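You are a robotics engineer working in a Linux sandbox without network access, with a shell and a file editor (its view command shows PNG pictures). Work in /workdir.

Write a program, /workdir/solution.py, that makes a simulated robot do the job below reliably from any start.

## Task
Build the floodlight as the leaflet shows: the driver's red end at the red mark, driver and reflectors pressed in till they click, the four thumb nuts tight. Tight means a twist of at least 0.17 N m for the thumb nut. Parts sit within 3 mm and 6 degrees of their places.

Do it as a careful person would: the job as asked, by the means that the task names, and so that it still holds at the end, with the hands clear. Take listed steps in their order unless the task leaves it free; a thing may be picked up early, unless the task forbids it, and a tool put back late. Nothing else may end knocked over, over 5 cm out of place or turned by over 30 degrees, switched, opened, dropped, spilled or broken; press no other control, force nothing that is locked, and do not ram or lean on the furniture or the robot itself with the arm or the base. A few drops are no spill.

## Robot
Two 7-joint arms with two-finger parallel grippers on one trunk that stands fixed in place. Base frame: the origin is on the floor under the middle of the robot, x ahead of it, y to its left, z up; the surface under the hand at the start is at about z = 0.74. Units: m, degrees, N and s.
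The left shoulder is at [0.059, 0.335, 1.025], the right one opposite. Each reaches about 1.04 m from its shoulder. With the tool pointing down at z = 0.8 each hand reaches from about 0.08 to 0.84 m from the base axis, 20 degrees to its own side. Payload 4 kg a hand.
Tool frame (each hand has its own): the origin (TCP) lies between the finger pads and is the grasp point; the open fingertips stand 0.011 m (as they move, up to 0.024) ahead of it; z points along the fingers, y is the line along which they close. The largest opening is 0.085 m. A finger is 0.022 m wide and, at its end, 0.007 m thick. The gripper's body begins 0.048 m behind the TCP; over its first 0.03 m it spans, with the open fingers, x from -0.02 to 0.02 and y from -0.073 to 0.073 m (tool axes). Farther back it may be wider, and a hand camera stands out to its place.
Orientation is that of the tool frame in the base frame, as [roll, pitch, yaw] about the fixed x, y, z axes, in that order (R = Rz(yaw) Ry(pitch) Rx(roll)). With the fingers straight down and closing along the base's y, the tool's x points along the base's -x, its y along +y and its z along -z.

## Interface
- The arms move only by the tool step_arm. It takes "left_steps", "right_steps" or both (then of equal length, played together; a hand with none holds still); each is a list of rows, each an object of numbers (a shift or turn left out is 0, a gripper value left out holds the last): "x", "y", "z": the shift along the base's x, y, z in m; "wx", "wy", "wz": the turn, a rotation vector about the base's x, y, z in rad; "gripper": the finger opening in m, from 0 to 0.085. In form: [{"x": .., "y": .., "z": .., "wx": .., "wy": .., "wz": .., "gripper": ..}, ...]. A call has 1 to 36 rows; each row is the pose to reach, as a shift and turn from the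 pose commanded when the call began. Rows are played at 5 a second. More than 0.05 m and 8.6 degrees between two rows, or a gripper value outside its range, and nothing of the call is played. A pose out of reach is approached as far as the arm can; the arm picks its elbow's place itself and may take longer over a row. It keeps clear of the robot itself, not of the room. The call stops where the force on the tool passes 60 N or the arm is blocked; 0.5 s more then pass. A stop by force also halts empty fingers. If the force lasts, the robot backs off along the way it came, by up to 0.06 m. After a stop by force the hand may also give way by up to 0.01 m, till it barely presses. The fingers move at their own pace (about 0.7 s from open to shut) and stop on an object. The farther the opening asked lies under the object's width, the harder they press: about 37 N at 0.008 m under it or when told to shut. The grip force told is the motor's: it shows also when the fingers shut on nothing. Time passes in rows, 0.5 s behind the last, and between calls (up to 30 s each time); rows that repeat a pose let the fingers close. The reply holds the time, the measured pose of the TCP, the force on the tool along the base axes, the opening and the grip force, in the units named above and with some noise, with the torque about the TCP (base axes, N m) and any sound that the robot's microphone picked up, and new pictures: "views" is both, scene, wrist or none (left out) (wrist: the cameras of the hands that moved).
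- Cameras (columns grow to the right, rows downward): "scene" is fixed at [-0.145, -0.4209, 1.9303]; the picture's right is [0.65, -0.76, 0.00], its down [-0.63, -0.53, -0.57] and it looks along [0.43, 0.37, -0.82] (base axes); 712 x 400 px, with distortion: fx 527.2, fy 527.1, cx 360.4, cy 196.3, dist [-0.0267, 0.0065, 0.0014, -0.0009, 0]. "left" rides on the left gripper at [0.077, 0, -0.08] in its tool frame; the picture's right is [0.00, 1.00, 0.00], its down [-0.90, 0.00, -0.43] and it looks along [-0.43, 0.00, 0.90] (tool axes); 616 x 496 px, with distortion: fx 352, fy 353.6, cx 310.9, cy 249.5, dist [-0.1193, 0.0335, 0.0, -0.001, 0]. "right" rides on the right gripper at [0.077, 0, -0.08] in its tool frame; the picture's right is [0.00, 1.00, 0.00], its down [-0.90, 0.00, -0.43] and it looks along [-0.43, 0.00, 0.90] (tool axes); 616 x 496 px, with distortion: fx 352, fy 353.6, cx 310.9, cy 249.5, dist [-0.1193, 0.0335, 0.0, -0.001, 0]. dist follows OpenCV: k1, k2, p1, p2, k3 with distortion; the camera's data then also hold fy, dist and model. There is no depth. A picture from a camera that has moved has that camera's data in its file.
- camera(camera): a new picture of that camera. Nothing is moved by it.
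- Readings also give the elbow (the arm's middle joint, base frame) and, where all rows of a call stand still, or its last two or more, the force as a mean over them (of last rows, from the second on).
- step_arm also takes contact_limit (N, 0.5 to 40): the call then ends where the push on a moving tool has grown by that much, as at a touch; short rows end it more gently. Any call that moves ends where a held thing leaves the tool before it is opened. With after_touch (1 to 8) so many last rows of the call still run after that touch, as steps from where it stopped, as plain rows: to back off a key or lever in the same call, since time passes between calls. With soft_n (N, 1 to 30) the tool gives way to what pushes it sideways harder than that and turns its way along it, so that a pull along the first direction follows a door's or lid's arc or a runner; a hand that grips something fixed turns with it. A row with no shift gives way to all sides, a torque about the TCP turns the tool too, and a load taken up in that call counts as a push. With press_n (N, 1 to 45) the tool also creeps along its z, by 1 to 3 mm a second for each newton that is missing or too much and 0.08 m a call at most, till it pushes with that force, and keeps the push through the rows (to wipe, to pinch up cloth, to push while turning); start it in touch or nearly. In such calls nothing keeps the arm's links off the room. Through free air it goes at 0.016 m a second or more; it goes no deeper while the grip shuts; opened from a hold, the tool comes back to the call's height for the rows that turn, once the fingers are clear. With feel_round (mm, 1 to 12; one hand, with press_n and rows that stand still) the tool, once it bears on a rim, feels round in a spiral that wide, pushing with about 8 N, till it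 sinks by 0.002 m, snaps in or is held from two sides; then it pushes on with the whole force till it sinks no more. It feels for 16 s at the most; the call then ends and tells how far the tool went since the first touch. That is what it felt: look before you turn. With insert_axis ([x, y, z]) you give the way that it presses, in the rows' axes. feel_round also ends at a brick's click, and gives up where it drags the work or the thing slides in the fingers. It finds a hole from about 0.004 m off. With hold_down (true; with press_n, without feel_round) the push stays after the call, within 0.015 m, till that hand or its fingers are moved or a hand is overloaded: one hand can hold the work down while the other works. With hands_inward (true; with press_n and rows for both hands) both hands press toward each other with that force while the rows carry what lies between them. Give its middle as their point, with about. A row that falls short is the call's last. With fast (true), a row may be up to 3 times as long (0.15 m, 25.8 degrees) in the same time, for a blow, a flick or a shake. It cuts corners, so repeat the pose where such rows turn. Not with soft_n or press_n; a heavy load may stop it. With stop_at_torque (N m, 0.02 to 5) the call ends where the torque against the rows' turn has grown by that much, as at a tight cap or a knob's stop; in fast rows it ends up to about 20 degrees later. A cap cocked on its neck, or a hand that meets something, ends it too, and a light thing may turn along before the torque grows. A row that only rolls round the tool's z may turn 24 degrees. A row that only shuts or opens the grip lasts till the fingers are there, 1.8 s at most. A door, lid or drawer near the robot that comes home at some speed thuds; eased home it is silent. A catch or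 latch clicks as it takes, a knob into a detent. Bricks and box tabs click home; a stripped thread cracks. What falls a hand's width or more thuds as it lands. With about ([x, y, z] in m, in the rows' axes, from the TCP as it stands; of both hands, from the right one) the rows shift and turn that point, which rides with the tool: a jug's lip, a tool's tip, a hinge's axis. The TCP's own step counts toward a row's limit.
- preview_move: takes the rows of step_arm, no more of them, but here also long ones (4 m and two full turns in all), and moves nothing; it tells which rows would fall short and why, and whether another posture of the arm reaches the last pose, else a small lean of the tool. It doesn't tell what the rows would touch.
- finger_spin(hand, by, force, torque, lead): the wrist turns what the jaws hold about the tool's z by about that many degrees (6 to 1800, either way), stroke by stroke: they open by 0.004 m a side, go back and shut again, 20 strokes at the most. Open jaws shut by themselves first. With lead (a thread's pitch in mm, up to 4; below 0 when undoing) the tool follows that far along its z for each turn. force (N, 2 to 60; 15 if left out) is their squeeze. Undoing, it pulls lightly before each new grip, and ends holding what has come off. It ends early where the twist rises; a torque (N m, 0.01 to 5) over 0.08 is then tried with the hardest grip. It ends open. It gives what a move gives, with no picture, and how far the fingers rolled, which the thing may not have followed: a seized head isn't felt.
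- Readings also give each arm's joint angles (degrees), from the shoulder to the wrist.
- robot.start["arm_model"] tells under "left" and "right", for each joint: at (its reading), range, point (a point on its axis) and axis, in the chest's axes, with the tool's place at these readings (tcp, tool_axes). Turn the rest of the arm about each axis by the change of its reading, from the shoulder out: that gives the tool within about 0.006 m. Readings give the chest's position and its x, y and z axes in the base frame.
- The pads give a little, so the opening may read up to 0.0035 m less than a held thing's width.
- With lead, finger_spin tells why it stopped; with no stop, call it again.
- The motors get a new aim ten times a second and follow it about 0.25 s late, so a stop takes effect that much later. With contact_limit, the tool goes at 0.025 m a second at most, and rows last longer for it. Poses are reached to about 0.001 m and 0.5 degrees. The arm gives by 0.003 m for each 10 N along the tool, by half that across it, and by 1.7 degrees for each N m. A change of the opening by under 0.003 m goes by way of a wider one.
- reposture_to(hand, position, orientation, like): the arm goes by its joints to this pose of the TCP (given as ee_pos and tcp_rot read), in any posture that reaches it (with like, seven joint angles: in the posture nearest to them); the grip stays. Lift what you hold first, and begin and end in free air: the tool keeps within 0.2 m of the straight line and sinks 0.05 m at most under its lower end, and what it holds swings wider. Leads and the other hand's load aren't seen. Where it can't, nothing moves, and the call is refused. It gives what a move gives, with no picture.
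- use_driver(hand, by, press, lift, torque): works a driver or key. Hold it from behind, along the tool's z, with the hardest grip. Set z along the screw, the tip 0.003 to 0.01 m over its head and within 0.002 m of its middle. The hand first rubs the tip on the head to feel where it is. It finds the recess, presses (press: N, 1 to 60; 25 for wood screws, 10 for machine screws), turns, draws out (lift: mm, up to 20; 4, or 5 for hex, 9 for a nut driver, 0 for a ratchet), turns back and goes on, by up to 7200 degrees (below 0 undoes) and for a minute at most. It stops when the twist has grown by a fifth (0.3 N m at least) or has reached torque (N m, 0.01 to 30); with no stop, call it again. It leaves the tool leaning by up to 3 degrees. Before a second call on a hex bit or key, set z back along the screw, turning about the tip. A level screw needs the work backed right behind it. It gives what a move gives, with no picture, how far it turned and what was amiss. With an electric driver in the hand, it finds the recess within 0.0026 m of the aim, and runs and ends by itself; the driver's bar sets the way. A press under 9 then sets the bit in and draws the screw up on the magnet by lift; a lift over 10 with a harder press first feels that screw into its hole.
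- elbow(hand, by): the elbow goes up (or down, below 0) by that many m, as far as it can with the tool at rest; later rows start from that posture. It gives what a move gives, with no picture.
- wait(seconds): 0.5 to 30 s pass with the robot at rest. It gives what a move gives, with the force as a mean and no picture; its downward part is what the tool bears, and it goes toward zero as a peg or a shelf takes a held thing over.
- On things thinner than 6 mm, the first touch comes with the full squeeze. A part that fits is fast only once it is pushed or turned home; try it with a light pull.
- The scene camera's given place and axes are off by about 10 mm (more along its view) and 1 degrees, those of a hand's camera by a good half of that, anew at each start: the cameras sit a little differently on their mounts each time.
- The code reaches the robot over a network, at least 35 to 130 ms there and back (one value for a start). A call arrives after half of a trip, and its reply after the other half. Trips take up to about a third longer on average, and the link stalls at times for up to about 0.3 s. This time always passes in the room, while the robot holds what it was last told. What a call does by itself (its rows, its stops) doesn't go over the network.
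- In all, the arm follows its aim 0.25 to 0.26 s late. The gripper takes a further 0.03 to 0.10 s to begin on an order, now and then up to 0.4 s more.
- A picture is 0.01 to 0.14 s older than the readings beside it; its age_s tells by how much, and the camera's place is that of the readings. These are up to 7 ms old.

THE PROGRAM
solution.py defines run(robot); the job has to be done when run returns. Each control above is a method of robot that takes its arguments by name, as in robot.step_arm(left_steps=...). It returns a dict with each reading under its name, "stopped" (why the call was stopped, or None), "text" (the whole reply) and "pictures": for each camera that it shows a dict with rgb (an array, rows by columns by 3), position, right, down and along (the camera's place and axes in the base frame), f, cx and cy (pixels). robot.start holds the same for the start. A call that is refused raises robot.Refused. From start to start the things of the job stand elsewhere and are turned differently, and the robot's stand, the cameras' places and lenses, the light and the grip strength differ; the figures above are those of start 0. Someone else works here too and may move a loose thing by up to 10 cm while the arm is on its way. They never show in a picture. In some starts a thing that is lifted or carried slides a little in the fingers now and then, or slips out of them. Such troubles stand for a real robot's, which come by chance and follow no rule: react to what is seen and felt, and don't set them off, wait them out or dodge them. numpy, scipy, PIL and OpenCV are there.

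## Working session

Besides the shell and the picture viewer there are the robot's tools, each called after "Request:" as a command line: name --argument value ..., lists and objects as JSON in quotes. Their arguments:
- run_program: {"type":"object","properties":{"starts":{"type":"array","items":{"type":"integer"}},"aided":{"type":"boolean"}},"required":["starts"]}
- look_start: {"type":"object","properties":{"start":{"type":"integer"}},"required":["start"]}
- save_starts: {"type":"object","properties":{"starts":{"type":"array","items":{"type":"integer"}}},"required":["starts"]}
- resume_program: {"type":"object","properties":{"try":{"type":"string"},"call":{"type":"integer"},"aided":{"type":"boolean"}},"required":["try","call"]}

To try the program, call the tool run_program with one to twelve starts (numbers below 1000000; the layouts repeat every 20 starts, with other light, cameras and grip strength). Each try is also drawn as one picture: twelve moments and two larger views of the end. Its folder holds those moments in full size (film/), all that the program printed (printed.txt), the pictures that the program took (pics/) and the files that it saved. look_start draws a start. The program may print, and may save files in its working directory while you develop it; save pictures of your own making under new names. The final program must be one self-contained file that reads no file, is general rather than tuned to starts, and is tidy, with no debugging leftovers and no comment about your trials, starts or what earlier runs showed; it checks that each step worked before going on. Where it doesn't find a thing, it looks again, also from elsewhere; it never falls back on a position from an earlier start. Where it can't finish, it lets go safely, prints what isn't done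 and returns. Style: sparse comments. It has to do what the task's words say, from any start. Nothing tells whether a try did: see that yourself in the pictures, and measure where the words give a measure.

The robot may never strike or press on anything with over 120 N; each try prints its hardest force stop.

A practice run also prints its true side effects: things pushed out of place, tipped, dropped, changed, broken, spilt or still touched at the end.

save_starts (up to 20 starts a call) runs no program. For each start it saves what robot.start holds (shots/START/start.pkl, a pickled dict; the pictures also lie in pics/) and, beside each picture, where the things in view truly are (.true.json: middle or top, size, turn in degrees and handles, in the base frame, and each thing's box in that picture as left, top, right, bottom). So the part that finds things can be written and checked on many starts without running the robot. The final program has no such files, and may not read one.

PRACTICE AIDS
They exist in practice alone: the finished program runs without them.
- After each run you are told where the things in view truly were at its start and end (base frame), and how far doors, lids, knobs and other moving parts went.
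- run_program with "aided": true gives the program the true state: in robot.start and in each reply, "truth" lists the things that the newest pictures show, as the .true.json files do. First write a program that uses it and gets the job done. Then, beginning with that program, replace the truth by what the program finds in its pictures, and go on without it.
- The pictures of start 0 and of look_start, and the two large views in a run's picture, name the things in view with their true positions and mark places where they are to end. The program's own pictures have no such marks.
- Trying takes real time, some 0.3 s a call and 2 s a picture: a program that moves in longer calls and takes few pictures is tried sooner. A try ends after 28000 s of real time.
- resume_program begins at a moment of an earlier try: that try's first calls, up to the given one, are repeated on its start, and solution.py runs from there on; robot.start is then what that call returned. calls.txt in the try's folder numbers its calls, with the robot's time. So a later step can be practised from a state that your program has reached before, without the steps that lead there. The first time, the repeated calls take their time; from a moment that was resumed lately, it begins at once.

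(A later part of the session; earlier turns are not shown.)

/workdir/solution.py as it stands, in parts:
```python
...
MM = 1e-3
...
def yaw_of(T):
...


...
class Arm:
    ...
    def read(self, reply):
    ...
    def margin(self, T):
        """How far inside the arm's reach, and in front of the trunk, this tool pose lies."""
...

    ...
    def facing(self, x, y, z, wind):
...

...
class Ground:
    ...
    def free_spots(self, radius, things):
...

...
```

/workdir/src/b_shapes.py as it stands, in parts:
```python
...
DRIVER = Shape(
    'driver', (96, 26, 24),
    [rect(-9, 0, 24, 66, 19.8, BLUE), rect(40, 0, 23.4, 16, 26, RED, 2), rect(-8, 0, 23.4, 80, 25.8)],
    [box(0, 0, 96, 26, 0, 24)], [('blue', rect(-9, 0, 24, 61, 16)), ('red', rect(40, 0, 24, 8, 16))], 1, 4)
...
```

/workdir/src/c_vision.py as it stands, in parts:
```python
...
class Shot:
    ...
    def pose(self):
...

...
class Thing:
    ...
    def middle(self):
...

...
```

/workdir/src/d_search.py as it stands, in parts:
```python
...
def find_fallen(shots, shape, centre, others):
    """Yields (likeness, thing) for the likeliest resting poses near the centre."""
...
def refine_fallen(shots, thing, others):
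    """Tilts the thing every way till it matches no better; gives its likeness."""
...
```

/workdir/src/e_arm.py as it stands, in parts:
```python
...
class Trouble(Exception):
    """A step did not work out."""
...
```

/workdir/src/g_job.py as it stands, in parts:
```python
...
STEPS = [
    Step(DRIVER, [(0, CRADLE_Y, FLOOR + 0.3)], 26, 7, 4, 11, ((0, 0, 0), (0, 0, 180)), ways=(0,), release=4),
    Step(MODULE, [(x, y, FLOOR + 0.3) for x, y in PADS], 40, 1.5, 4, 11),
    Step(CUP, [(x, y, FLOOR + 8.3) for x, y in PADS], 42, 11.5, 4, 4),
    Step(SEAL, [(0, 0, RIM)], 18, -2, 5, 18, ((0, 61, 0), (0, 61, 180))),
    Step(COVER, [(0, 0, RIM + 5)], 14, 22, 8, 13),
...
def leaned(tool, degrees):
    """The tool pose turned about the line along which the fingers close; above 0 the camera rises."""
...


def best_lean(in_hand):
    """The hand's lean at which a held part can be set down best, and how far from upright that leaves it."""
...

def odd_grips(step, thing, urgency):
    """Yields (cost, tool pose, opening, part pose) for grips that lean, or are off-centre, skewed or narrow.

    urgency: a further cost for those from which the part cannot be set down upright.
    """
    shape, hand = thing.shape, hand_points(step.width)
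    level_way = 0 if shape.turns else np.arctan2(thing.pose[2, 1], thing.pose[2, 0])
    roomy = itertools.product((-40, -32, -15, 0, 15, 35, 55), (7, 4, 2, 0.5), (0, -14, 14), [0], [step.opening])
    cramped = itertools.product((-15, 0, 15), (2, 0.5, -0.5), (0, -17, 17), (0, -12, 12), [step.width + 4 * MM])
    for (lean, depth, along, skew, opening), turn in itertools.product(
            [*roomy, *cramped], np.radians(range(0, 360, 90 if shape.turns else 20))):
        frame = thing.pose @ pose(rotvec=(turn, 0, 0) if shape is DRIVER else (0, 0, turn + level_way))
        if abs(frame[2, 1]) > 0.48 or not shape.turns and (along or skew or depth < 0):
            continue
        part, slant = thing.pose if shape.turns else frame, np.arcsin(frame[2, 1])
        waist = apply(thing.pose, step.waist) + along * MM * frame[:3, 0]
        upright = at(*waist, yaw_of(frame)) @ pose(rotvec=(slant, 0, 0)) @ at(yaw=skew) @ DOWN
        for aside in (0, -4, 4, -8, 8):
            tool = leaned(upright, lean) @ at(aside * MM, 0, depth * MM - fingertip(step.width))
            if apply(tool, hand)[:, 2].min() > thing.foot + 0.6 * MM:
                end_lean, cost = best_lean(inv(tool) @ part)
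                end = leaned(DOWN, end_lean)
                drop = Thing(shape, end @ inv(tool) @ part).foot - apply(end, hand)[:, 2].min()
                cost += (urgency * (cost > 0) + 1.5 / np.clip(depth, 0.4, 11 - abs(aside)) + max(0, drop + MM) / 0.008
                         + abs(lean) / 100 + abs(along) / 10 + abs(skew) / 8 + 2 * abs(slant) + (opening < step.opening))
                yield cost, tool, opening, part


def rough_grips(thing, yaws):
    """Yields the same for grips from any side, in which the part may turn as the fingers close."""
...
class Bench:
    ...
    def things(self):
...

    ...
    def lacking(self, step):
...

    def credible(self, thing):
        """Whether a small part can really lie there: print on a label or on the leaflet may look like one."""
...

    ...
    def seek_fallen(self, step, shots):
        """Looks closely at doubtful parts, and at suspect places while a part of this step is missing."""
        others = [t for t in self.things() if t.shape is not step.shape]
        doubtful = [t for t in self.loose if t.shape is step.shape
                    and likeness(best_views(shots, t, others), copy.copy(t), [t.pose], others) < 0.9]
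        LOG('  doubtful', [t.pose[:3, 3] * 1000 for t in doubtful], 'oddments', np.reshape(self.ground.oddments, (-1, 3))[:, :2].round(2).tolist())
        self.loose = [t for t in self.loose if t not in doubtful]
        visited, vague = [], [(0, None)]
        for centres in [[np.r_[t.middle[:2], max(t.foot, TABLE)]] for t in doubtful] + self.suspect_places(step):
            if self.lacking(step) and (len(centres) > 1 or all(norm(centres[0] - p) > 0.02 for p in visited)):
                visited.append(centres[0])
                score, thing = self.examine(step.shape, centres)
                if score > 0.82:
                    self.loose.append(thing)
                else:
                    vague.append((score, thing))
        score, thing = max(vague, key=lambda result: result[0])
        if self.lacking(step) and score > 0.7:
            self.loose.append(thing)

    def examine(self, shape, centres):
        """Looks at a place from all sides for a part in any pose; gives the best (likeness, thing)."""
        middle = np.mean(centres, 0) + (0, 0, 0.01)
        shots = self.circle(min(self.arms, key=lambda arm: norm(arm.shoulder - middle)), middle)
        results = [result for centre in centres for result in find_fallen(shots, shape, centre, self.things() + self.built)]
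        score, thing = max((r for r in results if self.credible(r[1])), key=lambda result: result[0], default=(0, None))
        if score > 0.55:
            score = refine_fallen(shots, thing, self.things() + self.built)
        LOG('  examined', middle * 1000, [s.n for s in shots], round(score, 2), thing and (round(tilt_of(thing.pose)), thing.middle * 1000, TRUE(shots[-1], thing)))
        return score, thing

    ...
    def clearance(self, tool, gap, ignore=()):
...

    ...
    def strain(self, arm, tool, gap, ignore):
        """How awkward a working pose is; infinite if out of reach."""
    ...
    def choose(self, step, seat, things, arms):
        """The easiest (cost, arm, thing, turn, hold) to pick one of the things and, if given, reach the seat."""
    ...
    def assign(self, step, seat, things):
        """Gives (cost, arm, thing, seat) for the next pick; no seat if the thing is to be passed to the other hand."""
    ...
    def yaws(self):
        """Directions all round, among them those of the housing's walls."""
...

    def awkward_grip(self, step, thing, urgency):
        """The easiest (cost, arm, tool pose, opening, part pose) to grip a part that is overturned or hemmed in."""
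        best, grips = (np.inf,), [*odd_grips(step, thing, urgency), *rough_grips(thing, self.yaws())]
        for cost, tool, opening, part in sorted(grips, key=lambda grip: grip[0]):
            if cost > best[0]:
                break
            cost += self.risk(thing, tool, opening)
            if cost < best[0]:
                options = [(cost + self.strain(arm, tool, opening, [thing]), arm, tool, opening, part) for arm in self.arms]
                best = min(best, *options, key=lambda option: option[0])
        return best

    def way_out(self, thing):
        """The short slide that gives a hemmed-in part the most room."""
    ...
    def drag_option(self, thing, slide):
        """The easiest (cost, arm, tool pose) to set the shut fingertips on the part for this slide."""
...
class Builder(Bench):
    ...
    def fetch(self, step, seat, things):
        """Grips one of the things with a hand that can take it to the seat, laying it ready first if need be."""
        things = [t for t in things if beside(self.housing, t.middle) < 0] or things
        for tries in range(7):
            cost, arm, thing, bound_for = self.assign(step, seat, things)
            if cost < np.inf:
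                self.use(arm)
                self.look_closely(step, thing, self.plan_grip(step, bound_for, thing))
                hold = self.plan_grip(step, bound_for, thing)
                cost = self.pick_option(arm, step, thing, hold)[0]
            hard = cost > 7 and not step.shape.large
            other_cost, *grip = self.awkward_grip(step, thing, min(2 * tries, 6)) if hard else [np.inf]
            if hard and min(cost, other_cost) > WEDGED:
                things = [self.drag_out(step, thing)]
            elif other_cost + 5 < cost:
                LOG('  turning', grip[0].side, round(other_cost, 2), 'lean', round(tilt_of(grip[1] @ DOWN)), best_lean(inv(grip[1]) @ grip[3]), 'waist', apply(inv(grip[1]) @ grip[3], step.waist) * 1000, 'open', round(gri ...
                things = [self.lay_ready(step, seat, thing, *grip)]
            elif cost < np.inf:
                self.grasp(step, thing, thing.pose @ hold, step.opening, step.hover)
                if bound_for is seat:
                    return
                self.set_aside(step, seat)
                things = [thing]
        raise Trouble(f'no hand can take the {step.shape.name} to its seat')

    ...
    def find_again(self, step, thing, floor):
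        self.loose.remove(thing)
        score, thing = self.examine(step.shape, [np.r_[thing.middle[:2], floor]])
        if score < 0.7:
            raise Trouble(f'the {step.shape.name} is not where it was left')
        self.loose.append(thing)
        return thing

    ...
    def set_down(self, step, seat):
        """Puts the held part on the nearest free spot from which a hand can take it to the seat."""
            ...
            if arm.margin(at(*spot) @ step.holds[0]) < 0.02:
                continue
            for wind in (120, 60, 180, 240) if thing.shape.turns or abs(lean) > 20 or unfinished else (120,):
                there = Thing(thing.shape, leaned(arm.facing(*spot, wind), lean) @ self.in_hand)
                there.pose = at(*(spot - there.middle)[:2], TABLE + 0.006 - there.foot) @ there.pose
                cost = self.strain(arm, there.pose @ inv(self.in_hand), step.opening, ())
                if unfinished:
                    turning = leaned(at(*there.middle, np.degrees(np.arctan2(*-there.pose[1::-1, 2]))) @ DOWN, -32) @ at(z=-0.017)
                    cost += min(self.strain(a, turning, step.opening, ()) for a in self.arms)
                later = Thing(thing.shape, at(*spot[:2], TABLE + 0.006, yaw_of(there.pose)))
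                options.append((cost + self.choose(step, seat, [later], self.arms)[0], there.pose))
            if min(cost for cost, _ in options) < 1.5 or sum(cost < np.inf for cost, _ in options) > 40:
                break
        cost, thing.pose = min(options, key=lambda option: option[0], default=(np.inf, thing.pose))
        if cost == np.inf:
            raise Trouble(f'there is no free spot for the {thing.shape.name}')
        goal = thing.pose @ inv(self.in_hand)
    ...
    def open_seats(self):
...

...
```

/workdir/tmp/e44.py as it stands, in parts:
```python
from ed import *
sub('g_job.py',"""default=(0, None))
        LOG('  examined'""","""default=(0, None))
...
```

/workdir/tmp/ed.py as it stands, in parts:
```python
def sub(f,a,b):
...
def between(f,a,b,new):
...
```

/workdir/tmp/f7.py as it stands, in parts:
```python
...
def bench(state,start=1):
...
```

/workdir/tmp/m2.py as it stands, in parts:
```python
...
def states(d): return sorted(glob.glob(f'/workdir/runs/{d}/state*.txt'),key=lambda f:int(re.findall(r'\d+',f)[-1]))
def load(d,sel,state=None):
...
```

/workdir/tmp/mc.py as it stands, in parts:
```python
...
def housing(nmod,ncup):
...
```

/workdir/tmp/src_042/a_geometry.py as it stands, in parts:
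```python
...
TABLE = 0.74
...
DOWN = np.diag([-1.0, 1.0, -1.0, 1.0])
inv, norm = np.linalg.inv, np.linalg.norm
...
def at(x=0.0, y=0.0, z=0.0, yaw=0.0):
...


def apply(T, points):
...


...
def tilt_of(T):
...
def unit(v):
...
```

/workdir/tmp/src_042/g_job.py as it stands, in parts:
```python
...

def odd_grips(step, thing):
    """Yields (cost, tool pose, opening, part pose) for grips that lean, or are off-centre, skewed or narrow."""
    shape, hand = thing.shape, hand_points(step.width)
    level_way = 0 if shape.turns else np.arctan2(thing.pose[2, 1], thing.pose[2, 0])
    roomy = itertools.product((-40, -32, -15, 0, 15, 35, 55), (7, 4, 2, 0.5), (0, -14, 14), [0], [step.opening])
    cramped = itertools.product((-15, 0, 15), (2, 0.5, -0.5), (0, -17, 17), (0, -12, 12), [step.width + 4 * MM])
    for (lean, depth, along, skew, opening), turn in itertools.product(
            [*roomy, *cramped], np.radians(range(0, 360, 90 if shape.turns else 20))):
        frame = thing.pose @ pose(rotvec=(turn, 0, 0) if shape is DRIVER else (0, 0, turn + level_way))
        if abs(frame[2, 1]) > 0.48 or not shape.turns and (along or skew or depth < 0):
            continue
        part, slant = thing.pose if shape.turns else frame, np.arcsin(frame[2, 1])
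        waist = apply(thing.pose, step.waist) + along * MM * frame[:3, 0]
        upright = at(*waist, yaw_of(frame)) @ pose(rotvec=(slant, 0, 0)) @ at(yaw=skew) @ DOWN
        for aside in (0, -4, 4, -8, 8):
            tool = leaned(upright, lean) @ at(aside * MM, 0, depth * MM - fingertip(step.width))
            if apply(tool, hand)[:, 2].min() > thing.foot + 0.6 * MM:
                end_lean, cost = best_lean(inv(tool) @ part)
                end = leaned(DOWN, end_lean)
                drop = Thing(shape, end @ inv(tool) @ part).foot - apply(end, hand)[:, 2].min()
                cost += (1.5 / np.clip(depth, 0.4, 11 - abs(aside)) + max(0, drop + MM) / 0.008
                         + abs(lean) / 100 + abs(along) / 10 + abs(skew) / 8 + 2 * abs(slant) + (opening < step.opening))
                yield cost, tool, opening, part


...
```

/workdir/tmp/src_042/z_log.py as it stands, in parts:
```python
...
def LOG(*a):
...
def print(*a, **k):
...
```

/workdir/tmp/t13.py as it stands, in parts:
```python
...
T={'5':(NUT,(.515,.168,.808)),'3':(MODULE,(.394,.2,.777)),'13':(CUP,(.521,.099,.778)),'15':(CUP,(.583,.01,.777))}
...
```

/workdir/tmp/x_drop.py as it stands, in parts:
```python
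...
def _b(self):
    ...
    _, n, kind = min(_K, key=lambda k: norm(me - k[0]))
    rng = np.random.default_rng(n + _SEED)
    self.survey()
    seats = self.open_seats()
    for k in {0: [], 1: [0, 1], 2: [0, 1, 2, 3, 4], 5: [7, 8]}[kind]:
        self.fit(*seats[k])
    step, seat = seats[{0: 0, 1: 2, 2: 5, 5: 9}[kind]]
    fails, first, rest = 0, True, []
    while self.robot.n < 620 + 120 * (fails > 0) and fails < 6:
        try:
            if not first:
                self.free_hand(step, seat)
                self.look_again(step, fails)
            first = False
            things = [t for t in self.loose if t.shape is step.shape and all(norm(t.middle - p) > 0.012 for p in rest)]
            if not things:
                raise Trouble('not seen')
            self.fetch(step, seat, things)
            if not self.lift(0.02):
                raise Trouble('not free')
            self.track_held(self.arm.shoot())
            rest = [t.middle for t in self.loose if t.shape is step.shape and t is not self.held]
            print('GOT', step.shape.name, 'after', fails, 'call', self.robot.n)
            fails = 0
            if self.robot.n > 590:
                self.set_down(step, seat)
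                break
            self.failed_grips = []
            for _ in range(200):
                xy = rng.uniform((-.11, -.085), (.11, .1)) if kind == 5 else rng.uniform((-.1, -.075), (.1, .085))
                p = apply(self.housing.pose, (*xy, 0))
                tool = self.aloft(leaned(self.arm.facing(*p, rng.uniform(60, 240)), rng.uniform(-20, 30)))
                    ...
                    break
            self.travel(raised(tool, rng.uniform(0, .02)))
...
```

```bash
cd /workdir/tmp; cat > e45.py <<'EOF'
from ed import *
between('g_job.py',"        results = [result for centre in centres","        LOG('  examined'",'''        others = self.things() + self.built
        results = [r for centre in centres for r in find_fallen(shots, shape, centre, others) if r[0] > 0.5 and self.credible(r[1])]
        results = [(refine_fallen(shots, thing, others), thing) for _, thing in sorted(results, key=lambda r: -r[0])[:4]]
        score, thing = max(results, key=lambda r: r[0], default=(0, None))
''')
sub('g_job.py',"if self.lacking(step) and score > 0.7:","if self.lacking(step) and score > 0.75:")
EOF
python3 e45.py; cat > t15.py <<'EOF'
from t13 import *
for k,shape,first,c in eval(sys.argv[1]):
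    d='042_start'+k; st=[s for s in STEPS if s.shape is shape][0]
    b,S=load(d,range(first,first+5),states(d)[-1]); b.loose=[o for o in b.loose if not (o.shape is shape and (shape is DRIVER or norm(o.middle[:2]-c[:2])<.07))]
    b.circle=lambda *a:S
    t0=time.time(); s,t=b.examine(shape,[np.array(c)])
    print(k,first,round(s,2),t and (round(tilt_of(t.pose)),t.middle*1000),round(time.time()-t0),flush=True)
    if not t: continue
    b.loose.append(t)
    for u in (0,4):
        aw=b.awkward_grip(st,t,u)
        print('   awk',u,round(aw[0],1),*((aw[1].side,'lean',round(tilt_of(aw[2]@DOWN)),np.round(best_lean(inv(aw[2])@aw[4])),'open',round(aw[3]*1000),'room',round(b.clearance(aw[2],aw[3],[t])*1000,1),'waist',apply(inv(aw[2])@aw[4],st.waist)*1000) if len(aw)>1 else ()),flush=True)
    if aw[0]>12:
        sl=b.way_out(t); print('   drag',b.drag_option(t,sl)[0],b.housing.pose[:3,:3].T@sl[:3,3]*1000)
EOF
(python3 t15.py "[('17',DRIVER,134,(.484,.715,.743)),('17',DRIVER,244,(.42,.764,.743)),('17',DRIVER,49,(.54,.225,.757)),('3',MODULE,77,(.4,.2,.758))]" > o1.txt 2>&1 &) ; python3 t15.py "[('13',CUP,152,(.515,.12,.766)),('15',CUP,108,(.565,.015,.766)),('5',NUT,96,(.5,.16,.796)),('2',NUT,150,(.406,.09,.743)),('6',MODULE,219,(.516,.06,.743))]"; sleep 5; cat o1.txt
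```

```text
3 87 [((0.68, 138, 408), (0.76, 141, 409)), ((0.58, 136, 395), (0.59, 135, 395))] 38 0.9
Traceback (most recent call last):
  File "/workdir/tmp/t15.py", line 6, in <module>
    t0=time.time(); s,t=b.examine(shape,[np.array(c)])
                        ~~~~~~~~~^^^^^^^^^^^^^^^^^^^^^
  File "/workdir/src/g_job.py", line 243, in examine
    LOG('  examined', middle * 1000, [s.n for s in shots], round(score, 2), thing and (round(tilt_of(thing.pose)), thing.middle * 1000, TRUE(shots[-1], thing)))
                                                                                                                                        ^^^^
NameError: name 'TRUE' is not defined. Did you mean: 'True'?
```

```bash
cd /workdir/tmp; pkill -f t14.py; pkill -f t15.py; sed -i '1a dev.TRUE=lambda *a:""' t15.py; (python3 t15.py "[('17',DRIVER,134,(.484,.715,.743)),('17',DRIVER,244,(.42,.764,.743)),('17',DRIVER,49,(.54,.225,.757)),('3',MODULE,77,(.4,.2,.758))]" > o2.txt 2>&1 &) ; python3 t15.py "[('13',CUP,152,(.515,.12,.766)),('15',CUP,108,(.565,.015,.766)),('5',NUT,96,(.5,.16,.796)),('2',NUT,150,(.406,.09,.743)),('6',MODULE,219,(.516,.06,.743))]"; sleep 5; cat o2.txt
```

```text
13 152 0.99 (83, array([522.57,  99.89, 778.34])) 19
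   awk 0 5.4 left lean 20 [8. 2.] open 50 room 1.8 waist [ 8.   -0.   18.15]
   awk 4 6.8 left lean 57 [-27.   0.] open 50 room 1.4 waist [-8.   -0.   21.65]
15 108 1.07 (78, array([583.34,  10.32, 778.17])) 22
   awk 0 16.2 right lean 32 [46.  0.] open 50 room -1.4 waist [ 4.    0.   18.15]
   awk 4 16.2 right lean 32 [46.  0.] open 50 room -1.4 waist [ 4.    0.   18.15]
   drag 0.8241151885898615 [  0.   -35.    -0.05]
5 96 1.01 (89, array([515.2 , 168.83, 807.41])) 13
   awk 0 5.7 left lean 20 [-1.  2.] open 33 room 1.8 waist [-0.  -0.  21.7]
   awk 4 9.2 left lean 37 [57.  0.] open 33 room 0.9 waist [ 8.  -0.  21.7]
2 150 1.08 (89, array([405.93,  92.12, 752.16])) 16
   awk 0 2.2 right lean 0 [-1.  2.] open 33 room 13.8 waist [-4.   0.  16.7]
   awk 4 6.2 right lean 0 [-1.  2.] open 33 room 13.8 waist [-4.   0.  16.7]
6 219 0.78 (90, array([515.78,  60.21, 759.59])) 37
   awk 0 2.2 left lean 0 [-0.  2.] open 48 room 21.0 waist [-4.   0.  15.5]
   awk 4 2.3 left lean 32 [58.  0.] open 48 room 7.6 waist [-4.   0.  20.5]
17 134 0.96 (89, array([483.14, 717.67, 786.59])) 54
   awk 0 2.2 left lean 1 [-0.  2.] open 34 room 59.2 waist [-4.   -0.   16.62]
   awk 4 6.2 left lean 1 [-0.  2.] open 34 room 59.2 waist [-4.   -0.   16.62]
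17 244 0.72 (90, array([417.95, 766.49, 788.49])) 40
   awk 0 0.9 left lean 32 [58.  0.] open 34 room 110.7 waist [-4.    0.   16.62]
   awk 4 0.9 left lean 32 [58.  0.] open 34 room 110.7 waist [-4.    0.   16.62]
17 49 0.85 (160, array([546.84, 224.77, 785.58])) 48
   awk 0 3.6 left lean 15 [55.  2.] open 34 room 5.7 waist [ 8.    0.   16.62]
   awk 4 7.6 left lean 15 [55.  2.] open 34 room 5.7 waist [ 8.    0.   16.62]
```

```bash
cd /workdir/tmp; cat > e46.py <<'EOF'
from ed import *
sub('g_job.py',"cost += min(self.strain(a, turning, step.opening, ()) for a in self.arms)","cost += min(8, *(self.strain(a, turning, step.opening, ()) for a in self.arms))")
sub('g_job.py',"        if score < 0.7:\n            raise Trouble(f'the {step.shape.name} is not where","        if score < 0.62:\n            raise Trouble(f'the {step.shape.name} is not where")
EOF
python3 e46.py; cat > t16.py <<'EOF'
from t13 import *
dev.TRUE=lambda *a:""
rng=np.random.default_rng(int(sys.argv[2]))
for k,shape,tilt,way,c in eval(sys.argv[1]):
  for rep in range(2):
    d='042_start'+k; st=[s for s in STEPS if s.shape is shape][0]
    b=bench(states(d)[-1],int(k)); b.loose=[o for o in b.loose if not (o.shape is shape and (shape is DRIVER or norm(o.middle[:2]-c[:2])<.07))]
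    seat=[s for q,s in b.open_seats() if q is st][0]
    t=Thing(shape,at(0,0,0,rng.uniform(0,360))@pose(rotvec=(0,np.radians(tilt),0))@at(yaw=way)); t.pose=at(*(np.array(c)-t.middle[:2]),TABLE-t.foot)@t.pose; b.loose.append(t)
    out=[]; t0=time.time()
    for tries in range(5):
        if not t.overturned: break
        cost,arm,tool,op,part=b.awkward_grip(st,t,min(2*tries,6))
        t.pose=part; b.arm=arm; arm.pose=tool; b.held,b.in_hand=t,inv(tool)@part
        class Done(Exception): pass
        def tr(*a): raise Done
        b.travel=tr
        try: b.set_down(st,seat)
        except Done: pass
        b.held=None
        ax=t.pose[2,:3]; j=abs(ax).argmax(); u=t.pose[:3,j]*np.sign(ax[j])
        if not shape.turns and j<2: u=t.pose[:3,:3]@unit(ax*(1,1,0))
        m=t.middle; t.pose=at(*m)@pose(rotvec=unit(np.cross(u,(0,0,1))+1e-9)*np.arccos(min(1,u[2])))@at(*-m)@t.pose; t.pose=at(z=TABLE-t.foot)@t.pose
        out.append((round(float(cost),1),arm.side[0],round(tilt_of(tool@DOWN)),(t.middle[:2]*1000).round().tolist(),round(tilt_of(t.pose))))
    print(k,shape.name,out,round(b.assign(st,seat,[t])[0],1),round(time.time()-t0),flush=True)
EOF
(python3 t16.py "[('17',DRIVER,180,90,(.483,.717)),('17',DRIVER,90,90,(.3,.25)),('6',MODULE,180,0,(.516,.06)),('13',CUP,180,0,(.6,.3))]" 1 > o2.txt 2>&1 &) ; python3 t16.py "[('2',NUT,90,0,(.406,.092)),('2',NUT,180,0,(.406,.092)),('8',NUT,180,0,(.3,-.3)),('5',NUT,180,0,(.4,-.24))]" 2; sleep 8; cat o2.txt
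```

```text
2 thumb nut [(2.3, 'l', 0, [356.0, 92.0], 90), (1.7, 'l', 32, [372.0, -4.0], 0)] 0.0 48
2 thumb nut [(2.2, 'r', 0, [356.0, 76.0], 90), (1.0, 'l', 32, [372.0, -4.0], 0)] 0.0 38
2 thumb nut [(3.5, 'r', 55, [404.0, -4.0], 90), (0.7, 'l', 32, [388.0, -20.0], 0)] 0.0 36
2 thumb nut [(3.5, 'r', 55, [404.0, -4.0], 90), (0.7, 'l', 32, [388.0, -20.0], 0)] 0.0 30
8 thumb nut [(3.6, 'l', 55, [308.0, -196.0], 90), (1.3, 'r', 32, [308.0, -180.0], 0)] 0.0 146
8 thumb nut [(3.5, 'l', 55, [308.0, -196.0], 90), (1.3, 'r', 32, [308.0, -180.0], 0)] 0.0 109
5 thumb nut [(3.5, 'l', 55, [404.0, -228.0], 90), (0.9, 'r', 32, [420.0, -228.0], 0)] 0.0 7
5 thumb nut [(3.4, 'l', 55, [404.0, -228.0], 90), (0.9, 'r', 32, [420.0, -228.0], 0)] 0.0 7
17 driver [(2.8, 'l', 32, [484.0, 732.0], 90), (1.1, 'l', 32, [500.0, 732.0], 0)] 0.6 3
17 driver [(3.2, 'l', 32, [484.0, 732.0], 90), (1.1, 'l', 32, [500.0, 732.0], 0)] 0.2 3
17 driver [(3.4, 'l', 32, [484.0, 732.0], 90), (0.9, 'l', 32, [468.0, 748.0], 0)] 0.2 5
17 driver [(2.5, 'l', 32, [484.0, 732.0], 90), (0.9, 'l', 32, [468.0, 748.0], 0)] 0.2 3
6 LED module [(5.4, 'l', 32, [612.0, 172.0], 90), (1.2, 'l', 32, [644.0, 156.0], 0)] 0.3 4
6 LED module [(5.9, 'r', 32, [516.0, -276.0], 90), (1.0, 'r', 32, [516.0, -276.0], 0)] 0.6 2
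13 reflector [(5.6, 'l', 32, [612.0, 300.0], 90), (1.1, 'l', 32, [612.0, 316.0], 0)] 0.0 86
13 reflector [(6.2, 'l', 32, [612.0, 300.0], 90), (1.1, 'l', 32, [612.0, 316.0], 0)] 0.0 91
.] open 48 room 9.0 waist [-8.   0.  20.5]
   awk 4 1.1 left lean 0 [54.  0.] open 48 room 9.0 waist [-8.   0.  20.5]
```

```bash
cd /workdir/tmp; cat > e47.py <<'EOF'
from ed import *
between('g_job.py',"    def set_down(self, step, seat):","        goal = thing.pose @ inv(self.in_hand)\n",'''    def spot_options(self, step):
        """Yields (cost, pose) for setting the held part down on free spots, the nearest first."""
        arm, thing = self.arm, self.held
        spots = self.ground.free_spots(thing.shape.radius, [t for t in self.things() + self.uneven if t is not thing])
        lean, unfinished = best_lean(self.in_hand)
        winds = (120, 60, 180, 240) if thing.shape.turns or abs(lean) > 20 or unfinished else (120,)
        for spot, wind in itertools.product(sorted(spots, key=lambda p: norm(p - arm.pose[:3, 3])), winds):
            if arm.margin(at(*spot) @ step.holds[0]) < 0.02:
                continue
            there = Thing(thing.shape, leaned(arm.facing(*spot, wind), lean) @ self.in_hand)
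            there.pose = at(*(spot - there.middle)[:2], TABLE + 0.006 - there.foot) @ there.pose
            cost = self.strain(arm, there.pose @ inv(self.in_hand), step.opening, ())
            if unfinished:
                heading = np.degrees(np.arctan2(-there.pose[1, 2], -there.pose[0, 2]))
                next_grip = leaned(at(*there.middle, heading) @ DOWN, -32) @ at(z=-0.017)
                cost += min(8, *(self.strain(a, next_grip, step.opening, ()) for a in self.arms))
            if cost < np.inf:
                yield cost, there.pose

    def set_down(self, step, seat):
        """Puts the held part on the nearest free spot from which a hand can take it to the seat."""
        arm, thing = self.arm, self.held
        best = (3, self.origins[thing.shape]) if thing.shape in self.origins else (np.inf, thing.pose)
        for tried, (cost, where) in enumerate(self.spot_options(step)):
            if best[0] < 1.5 + tried / 40:
                break
            if cost < best[0]:
                upright = Thing(thing.shape, at(*Thing(thing.shape, where).middle[:2], TABLE + 0.006, yaw_of(where)))
                best = min(best, (cost + self.choose(step, seat, [upright], self.arms)[0], where), key=lambda option: option[0])
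        cost, thing.pose = best
        if cost == np.inf:
            raise Trouble(f'there is no free spot for the {thing.shape.name}')
''')
EOF
python3 e47.py; (timeout 100 python3 t16.py "[('17',DRIVER,180,90,(.483,.717)),('6',MODULE,180,0,(.516,.06)),('13',CUP,180,0,(.6,.3))]" 1 > o3.txt 2>&1 &) ; timeout 100 python3 t16.py "[('2',NUT,90,0,(.406,.092)),('8',NUT,180,0,(.3,-.3))]" 2; cat o3.txt
python3 - <<'EOF'
s=open('x_drop.py').read()
s=s.replace("while self.robot.n < 620 + 120 * (fails > 0) and fails < 6:","spots = [np.array(p) * MM for p in {5: [(-1.5, 40.2), (70, -30)], 8: [(-20, 84), (-38.1, 97.6)], 3: [(40, -58), (70, 45)], 15: [(-70.8, 40), (89, 23)], 17: [(69, -49.2), (0, 60)]}[n]]\n    while self.robot.n < 450 and fails < 4:")
s=s.replace("if self.robot.n > 590:","if self.robot.n > 330 or not spots:")
s=s.replace("            for _ in range(200):\n                xy = rng.uniform((-.11, -.085), (.11, .1)) if kind == 5 else rng.uniform((-.1, -.075), (.1, .085))\n","            xy = spots.pop(0)\n            for _ in range(200):\n                rng.uniform((0, 0), (1, 1))\n")
open('x_drop2.py','w').write(s)
EOF
cd ..; ./build.sh; cat tmp/x_drop2.py >> solution.py; python3 -m py_compile solution.py; python3 -m pyflakes solution.py 2>/dev/null | head; cp -r src tmp/src_043
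```

```text
2 thumb nut [(2.3, 'l', 0, [356.0, 92.0], 90), (1.7, 'l', 32, [372.0, -4.0], 0)] 0.0 8
2 thumb nut [(2.2, 'r', 0, [356.0, 76.0], 90), (2.5, 'r', 32, [340.0, 76.0], 0)] 0.0 6
8 thumb nut [(3.5, 'l', 55, [308.0, -212.0], 90), (0.8, 'r', 32, [324.0, -196.0], 0)] 0.0 5
8 thumb nut [(3.5, 'l', 55, [308.0, -212.0], 90), (0.8, 'r', 32, [324.0, -196.0], 0)] 0.0 4
17 driver [(2.8, 'l', 32, [484.0, 732.0], 90), (1.1, 'l', 32, [500.0, 732.0], 0)] 0.6 1
17 driver [(3.2, 'l', 32, [484.0, 732.0], 90), (1.1, 'l', 32, [500.0, 732.0], 0)] 0.2 1
6 LED module [(5.4, 'l', 32, [388.0, -52.0], 90), (1.3, 'l', 32, [388.0, -276.0], 0)] 0.7 1
6 LED module [(6.8, 'l', 0, [596.0, 172.0], 180), (8.1, 'l', 0, [596.0, 188.0], 180), (7.1, 'l', 0, [596.0, 172.0], 180), (7.1, 'l', 0, [596.0, 172.0], 180), (7.1, 'l', 0, [596.0, 172.0], 180)] inf 3
13 reflector [(6.8, 'l', 0, [612.0, 316.0], 180), (7.1, 'l', 0, [596.0, 316.0], 180), (7.1, 'l', 0, [596.0, 316.0], 180), (7.1, 'l', 0, [596.0, 316.0], 180), (7.1, 'l', 0, [596.0, 316.0], 180)] inf 12
```

```bash
cd /workdir/tmp; cat > e48.py <<'EOF'
from ed import *
sub('g_job.py',"def odd_grips(step, thing, urgency):","def odd_grips(step, thing):")
sub('g_job.py','''    """Yields (cost, tool pose, opening, part pose) for grips that lean, or are off-centre, skewed or narrow.

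    urgency: a further cost for those from which the part cannot be set down upright.
    """
''','''    """Yields (cost, tool pose, opening, part pose) for grips that lean, or are off-centre, skewed or narrow."""
''')
sub('g_job.py',"cost += (urgency * (cost > 0) + 1.5","cost += (1.5")
between('g_job.py',"    def awkward_grip(self","        for cost, tool, opening, part in sorted(grips",'''    def awkward_grip(self, step, thing, urgency):
        """The easiest (cost, arm, tool pose, opening, part pose) to grip a part that is overturned or hemmed in.

        urgency: how much more it counts against a grip that the part cannot be set down upright from it.
        """
        best = (np.inf,)
        grips = [(cost + urgency * best_lean(inv(tool) @ part)[1], tool, opening, part)
                 for cost, tool, opening, part in [*odd_grips(step, thing), *rough_grips(thing, self.yaws())]]
''')
sub('g_job.py',"min(2 * tries, 6)","min(tries, 3)")
EOF
python3 e48.py; sed -i 's/min(2\*tries,6)/min(tries,3)/' t16.py; (timeout 100 python3 t16.py "[('17',DRIVER,180,90,(.483,.717)),('6',MODULE,180,0,(.516,.06)),('13',CUP,180,0,(.6,.3))]" 1 > o4.txt 2>&1 &) ; timeout 100 python3 t16.py "[('2',NUT,90,0,(.406,.092)),('7',CUP,180,0,(.66,-.04)),('12',MODULE,180,0,(.39,.17))]" 2; cat o4.txt; cd ..; ./build.sh; cat tmp/x_drop2.py >> solution.py; python3 -m py_compile solution.py; rm -rf tmp/src_043; cp -r src tmp/src_043
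```

```text
2 thumb nut [(2.3, 'l', 0, [356.0, 92.0], 90), (1.7, 'l', 32, [372.0, -4.0], 0)] 0.0 7
2 thumb nut [(2.2, 'r', 0, [356.0, 76.0], 90), (2.5, 'r', 32, [340.0, 76.0], 0)] 0.0 5
7 reflector [(5.6, 'r', 55, [628.0, -148.0], 90), (1.6, 'r', 37, [628.0, -164.0], 0)] 0.3 7
7 reflector [(5.6, 'r', 55, [628.0, -148.0], 90), (1.6, 'r', 37, [628.0, -164.0], 0)] 0.3 7
12 LED module [(5.4, 'l', 32, [388.0, 172.0], 90), (1.1, 'l', 32, [388.0, 156.0], 0)] 0.0 1
12 LED module [(5.4, 'l', 32, [388.0, 172.0], 90), (1.1, 'l', 32, [388.0, 156.0], 0)] 0.0 1
17 driver [(2.8, 'l', 32, [484.0, 732.0], 90), (1.1, 'l', 32, [500.0, 732.0], 0)] 0.6 2
17 driver [(3.2, 'l', 32, [484.0, 732.0], 90), (1.1, 'l', 32, [500.0, 732.0], 0)] 0.2 2
6 LED module [(5.4, 'l', 32, [388.0, -52.0], 90), (1.3, 'l', 32, [388.0, -276.0], 0)] 0.7 2
6 LED module [(6.8, 'l', 0, [596.0, 172.0], 180), (8.9, 'l', 32, [644.0, 204.0], 90), (6.4, 'l', 0, [644.0, 204.0], 90), (2.7, 'l', 32, [660.0, 204.0], 0)] 0.7 5
13 reflector [(6.8, 'l', 0, [612.0, 316.0], 180), (8.1, 'l', 32, [436.0, 316.0], 90), (2.0, 'l', 32, [404.0, 316.0], 0)] 0.0 15
```

Request:
run_program --starts '[15,5,8,3,17]'

```text
start 15: the program ran to its end; ended at 1023 s after 392 calls; force stops 0; side effects: none; picture: runs/043_start15/film.png
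truly, at the start (base frame, m): floodlight housing middle [0.507, 0.035, 0.772], turned -175.0 degrees; led module middle [0.496, -0.136, 0.759], turned -91.0 degrees; led module middle [0.495, -0.208, 0.759], turned -91.0 degrees; led module middle [0.493, -0.28, 0.759], turned -91.0 degrees; seal frame middle [0.384, 0.323, 0.76], turned -85.0 degrees; glazed cover middle [0.547, 0.337, 0.778], turned -85.0 degrees; led driver middle [0.587, -0.178, 0.758], turned -74.0 degrees; reflector cup middle [0.71, -0.214, 0.749], turned -11.0 degrees; reflector cup middle [0.453, -0.431, 0.749], turned -25.0 degrees; reflector cup middle [0.423, -0.362, 0.749], turned 11.0 degrees; thumb nut middle [0.398, -0.136, 0.754], turned -144.0 degrees; thumb nut middle [0.347, -0.178, 0.754], turned 89.0 degrees; thumb nut middle [0.386, -0.238, 0.754], turned -75.0 degrees; thumb nut middle [0.356, -0.414, 0.748], turned -125.0 degrees; address label middle [0.595, -0.495, 0.815], turned -90.0 degrees; label feeder middle [0.621, -0.495, 0.777], turned -90.0 degrees
truly, at the end (base frame, m): floodlight housing middle [0.508, 0.034, 0.772], turned -175.0 degrees; led module middle [0.554, 0.075, 0.763], turned 5.0 degrees; led module middle [0.505, 0.07, 0.763], turned 5.0 degrees; led module middle [0.455, 0.066, 0.763], turned 5.0 degrees; seal frame middle [0.384, 0.323, 0.76], turned -85.0 degrees; glazed cover middle [0.547, 0.337, 0.778], turned -85.0 degrees; led driver middle [0.51, 0.013, 0.77], turned -175.0 degrees; reflector cup middle [0.71, -0.214, 0.749], turned -11.0 degrees; reflector cup middle [0.554, 0.075, 0.776], turned 115.0 degrees; reflector cup middle [0.579, -0.148, 0.755], turned 49.0 degrees; thumb nut middle [0.398, -0.136, 0.754], turned -144.0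 degrees; thumb nut middle [0.347, -0.178, 0.754], turned 89.0 degrees; thumb nut middle [0.386, -0.238, 0.754], turned -75.0 degrees; thumb nut middle [0.356, -0.414, 0.748], turned -125.0 degrees; address label middle [0.595, -0.495, 0.815], turned -90.0 degrees; label feeder middle [0.621, -0.495, 0.777], turned -90.0 degrees
GOT reflector after 0 call 231
- the hand met something over the reflector
GOT reflector after 1 call 382
Not done: reflector, reflector, seal frame, cover, thumb nut, thumb nut, thumb nut, thumb nut.

start 5: the program ran to its end; ended at 742 s after 310 calls; force stops 0; side effects: none; picture: runs/043_start5/film.png
truly, at the start (base frame, m): floodlight housing middle [0.505, 0.195, 0.772], turned -111.0 degrees; led module middle [0.495, 0.007, 0.759], turned -90.0 degrees; led module middle [0.495, -0.065, 0.759], turned -90.0 degrees; led module middle [0.495, -0.137, 0.759], turned -90.0 degrees; seal frame middle [0.381, 0.505, 0.76], turned -95.0 degrees; glazed cover middle [0.599, 0.572, 0.774], turned 60.0 degrees; led driver middle [0.598, -0.117, 0.758], turned 95.0 degrees; reflector cup middle [0.331, 0.196, 0.749], turned -155.0 degrees; reflector cup middle [0.572, 0.025, 0.755], turned 111.0 degrees; reflector cup middle [0.331, -0.233, 0.749], turned -144.0 degrees; thumb nut middle [0.304, 0.025, 0.754], turned 50.0 degrees; thumb nut middle [0.305, -0.077, 0.754], turned 41.0 degrees; thumb nut middle [0.347, -0.092, 0.754], turned 90.0 degrees; thumb nut middle [0.41, -0.24, 0.748], turned 140.0 degrees; address label middle [0.595, -0.345, 0.815], turned -90.0 degrees; floodlight parts board middle [0.455, -0.065, 0.747], turned -90.0 degrees
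truly, at the end (base frame, m): floodlight housing middle [0.505, 0.195, 0.772], turned -111.0 degrees; led module middle [0.495, 0.007, 0.759], turned -90.0 degrees; led module middle [0.495, -0.065, 0.759], turned -90.0 degrees; led module middle [0.495, -0.137, 0.759], turned -90.0 degrees; seal frame middle [0.492, 0.2, 0.788], turned -111.0 degrees; glazed cover middle [0.492, 0.2, 0.811], turned 69.0 degrees; led driver middle [0.598, -0.117, 0.758], turned 95.0 degrees; reflector cup middle [0.331, 0.196, 0.749], turned -155.0 degrees; reflector cup middle [0.572, 0.025, 0.755], turned 111.0 degrees; reflector cup middle [0.331, -0.233, 0.749], turned -144.0 degrees; thumb nut middle [0.304, 0.025, 0.754], turned 50.0 degrees; thumb nut middle [0.305, -0.077, 0.754], turned 41.0 degrees; thumb nut middle [0.347, -0.092, 0.754], turned 90.0 degrees; thumb nut middle [0.325, 0.123, 0.748], turned 127.0 degrees; floodlight cover board middle [0.457, 0.499, 0.749], turned -95.0 degrees; red banana plug middle [0.519, -0.661, 0.746], turned 0.0 degrees
GOT thumb nut after 0 call 138
GOT thumb nut after 0 call 185
- the thumb nut is no longer between the fingers
GOT thumb nut after 1 call 300
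Not done: driver, LED module, LED module, LED module, reflector, reflector, reflector, thumb nut, thumb nut, thumb nut, thumb nut.

start 8: the program ran to its end; ended at 1502 s after 486 calls; force stops 0; side effects: none; picture: runs/043_start8/film.png
truly, at the start (base frame, m): floodlight housing middle [0.34, 0.032, 0.772], turned -76.0 degrees; led module middle [0.445, -0.143, 0.759], turned -90.0 degrees; led module middle [0.445, -0.215, 0.759], turned -90.0 degrees; led module middle [0.445, -0.287, 0.759], turned -90.0 degrees; seal frame middle [0.321, 0.337, 0.76], turned -93.0 degrees; glazed cover middle [0.484, 0.329, 0.778], turned -93.0 degrees; led driver middle [0.506, -0.185, 0.758], turned 83.0 degrees; reflector cup middle [0.57, 0.093, 0.749], turned -40.0 degrees; reflector cup middle [0.513, -0.366, 0.749], turned 166.0 degrees; reflector cup middle [0.41, -0.366, 0.749], turned 100.0 degrees; thumb nut middle [0.23, -0.152, 0.75], turned 165.0 degrees; thumb nut middle [0.252, -0.218, 0.754], turned -33.0 degrees; thumb nut middle [0.29, -0.268, 0.754], turned -95.0 degrees; thumb nut middle [0.315, -0.427, 0.748], turned 170.0 degrees; address label middle [0.545, -0.495, 0.815], turned -90.0 degrees; label feeder middle [0.571, -0.495, 0.777], turned -90.0 degrees
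truly, at the end (base frame, m): floodlight housing middle [0.348, 0.034, 0.772], turned -80.0 degrees; seal frame middle [0.333, 0.031, 0.788], turned -80.0 degrees; glazed cover middle [0.333, 0.032, 0.811], turned -80.0 degrees; reflector cup middle [0.57, 0.093, 0.749], turned -40.0 degrees; thumb nut middle [0.395, 0.124, 0.748], turned 168.0 degrees; thumb nut middle [0.315, -0.427, 0.748], turned 170.0 degrees; address label middle [0.545, -0.495, 0.815], turned -90.0 degrees; label feeder middle [0.571, -0.495, 0.777], turned -90.0 degrees; red banana plug middle [0.469, -0.811, 0.746], turned 0.0 degrees; floodlight cover board middle [0.397, 0.334, 0.749], turned -93.0 degrees; red banana plug middle [0.511, -0.811, 0.746], turned 0.0 degrees; blue tape gun middle [0.614, -0.655, 0.769], turned 0.0 degrees
GOT thumb nut after 0 call 131
GOT thumb nut after 0 call 243
- the hand met something over the thumb nut
- the hand met something over the thumb nut
Not done: driver, LED module, LED module, LED module, reflector, reflector, reflector, thumb nut, thumb nut, thumb nut, thumb nut.

start 3: the program ran to its end; ended at 1724 s after 472 calls; force stops 0; side effects: none; picture: runs/043_start3/film.png
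truly, at the start (base frame, m): floodlight housing middle [0.466, 0.202, 0.772], turned -110.0 degrees; led module middle [0.434, 0.007, 0.759], turned -92.0 degrees; led module middle [0.431, -0.065, 0.759], turned -92.0 degrees; led module middle [0.429, -0.137, 0.759], turned -92.0 degrees; seal frame middle [0.326, 0.478, 0.76], turned -79.0 degrees; glazed cover middle [0.487, 0.509, 0.778], turned -79.0 degrees; led driver middle [0.602, -0.055, 0.752], turned 107.0 degrees; reflector cup middle [0.359, -0.282, 0.749], turned -84.0 degrees; reflector cup middle [0.362, 0.008, 0.755], turned -69.0 degrees; reflector cup middle [0.498, -0.051, 0.755], turned -34.0 degrees; thumb nut middle [0.249, 0.235, 0.748], turned -61.0 degrees; thumb nut middle [0.296, 0.015, 0.754], turned -178.0 degrees; thumb nut middle [0.251, -0.025, 0.754], turned -56.0 degrees; thumb nut middle [0.349, -0.122, 0.754], turned -158.0 degrees; address label middle [0.545, -0.345, 0.815], turned -90.0 degrees; floodlight leaflet middle [0.761, 0.201, 0.873], turned -87.0 degrees
truly, at the end (base frame, m): floodlight housing middle [0.466, 0.202, 0.772], turned -110.0 degrees; led module middle [0.45, 0.262, 0.763], turned -110.0 degrees; led module middle [0.431, -0.065, 0.759], turned -92.0 degrees; led module middle [0.444, 0.137, 0.765], turned -18.0 degrees; seal frame middle [0.326, 0.478, 0.76], turned -79.0 degrees; glazed cover middle [0.487, 0.509, 0.778], turned -79.0 degrees; led driver middle [0.487, 0.195, 0.77], turned -110.0 degrees; reflector cup middle [0.359, -0.282, 0.749], turned -84.0 degrees; reflector cup middle [0.362, 0.008, 0.755], turned -69.0 degrees; reflector cup middle [0.498, -0.051, 0.755], turned -34.0 degrees; thumb nut middle [0.249, 0.235, 0.748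], turned -61.0 degrees; thumb nut middle [0.296, 0.015, 0.754], turned -178.0 degrees; thumb nut middle [0.251, -0.025, 0.754], turned -56.0 degrees; thumb nut middle [0.349, -0.122, 0.754], turned -158.0 degrees; floodlight cover board middle [0.401, 0.493, 0.749], turned -79.0 degrees; red banana plug middle [0.469, -0.661, 0.746], turned 0.0 degrees
GOT LED module after 0 call 133
GOT LED module after 0 call 181
- the right hand lost its part
- no hand can take the LED module to its seat
Not done: LED module, LED module, reflector, reflector, reflector, seal frame, cover, thumb nut, thumb nut, thumb nut, thumb nut.

start 17: the program ran to its end; ended at 1566 s after 478 calls; force stops 0; side effects: none; picture: runs/043_start17/film.png
truly, at the start (base frame, m): floodlight housing middle [0.481, 0.262, 0.772], turned 2.0 degrees; led module middle [0.495, 0.057, 0.759], turned -90.0 degrees; led module middle [0.495, -0.015, 0.759], turned -90.0 degrees; led module middle [0.495, -0.087, 0.759], turned -90.0 degrees; seal frame middle [0.364, 0.518, 0.76], turned -84.0 degrees; glazed cover middle [0.568, 0.498, 0.778], turned -85.0 degrees; led driver middle [0.572, 0.019, 0.758], turned -48.0 degrees; reflector cup middle [0.341, -0.188, 0.749], turned 39.0 degrees; reflector cup middle [0.429, 0.058, 0.755], turned 164.0 degrees; reflector cup middle [0.561, -0.099, 0.755], turned -177.0 degrees; thumb nut middle [0.336, 0.135, 0.748], turned 56.0 degrees; thumb nut middle [0.338, 0.048, 0.754], turned -65.0 degrees; thumb nut middle [0.347, -0.042, 0.754], turned 90.0 degrees; thumb nut middle [0.474, -0.166, 0.748], turned 53.0 degrees; address label middle [0.595, -0.295, 0.815], turned -90.0 degrees; floodlight parts board middle [0.455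, -0.015, 0.747], turned -90.0 degrees
truly, at the end (base frame, m): floodlight housing middle [0.481, 0.262, 0.772], turned 2.0 degrees; led module middle [0.495, 0.057, 0.759], turned -90.0 degrees; led module middle [0.495, -0.015, 0.759], turned -90.0 degrees; led module middle [0.495, -0.087, 0.759], turned -90.0 degrees; seal frame middle [0.364, 0.518, 0.76], turned -84.0 degrees; glazed cover middle [0.568, 0.498, 0.778], turned -85.0 degrees; led driver middle [0.54, 0.227, 0.79], turned -28.0 degrees; reflector cup middle [0.341, -0.188, 0.749], turned 39.0 degrees; reflector cup middle [0.429, 0.058, 0.755], turned 164.0 degrees; reflector cup middle [0.561, -0.099, 0.755], turned -177.0 degrees; thumb nut middle [0.336, 0.135, 0.748], turned 56.0 degrees; thumb nut middle [0.338, 0.048, 0.754], turned -66.0 degrees; thumb nut middle [0.347, -0.042, 0.754], turned 90.0 degrees; thumb nut middle [0.474, -0.166, 0.748], turned 53.0 degrees; floodlight cover board middle [0.44, 0.526, 0.749], turned -84.0 degrees; red banana plug middle [0.519, -0.611, 0.746], turned 0.0 degrees
GOT driver after 0 call 70
- not seen
- not seen
- not seen
Not done: driver, LED module, LED module, LED module, reflector, reflector, reflector, seal frame, cover, thumb nut, thumb nut, thumb nut, thumb nut.
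```

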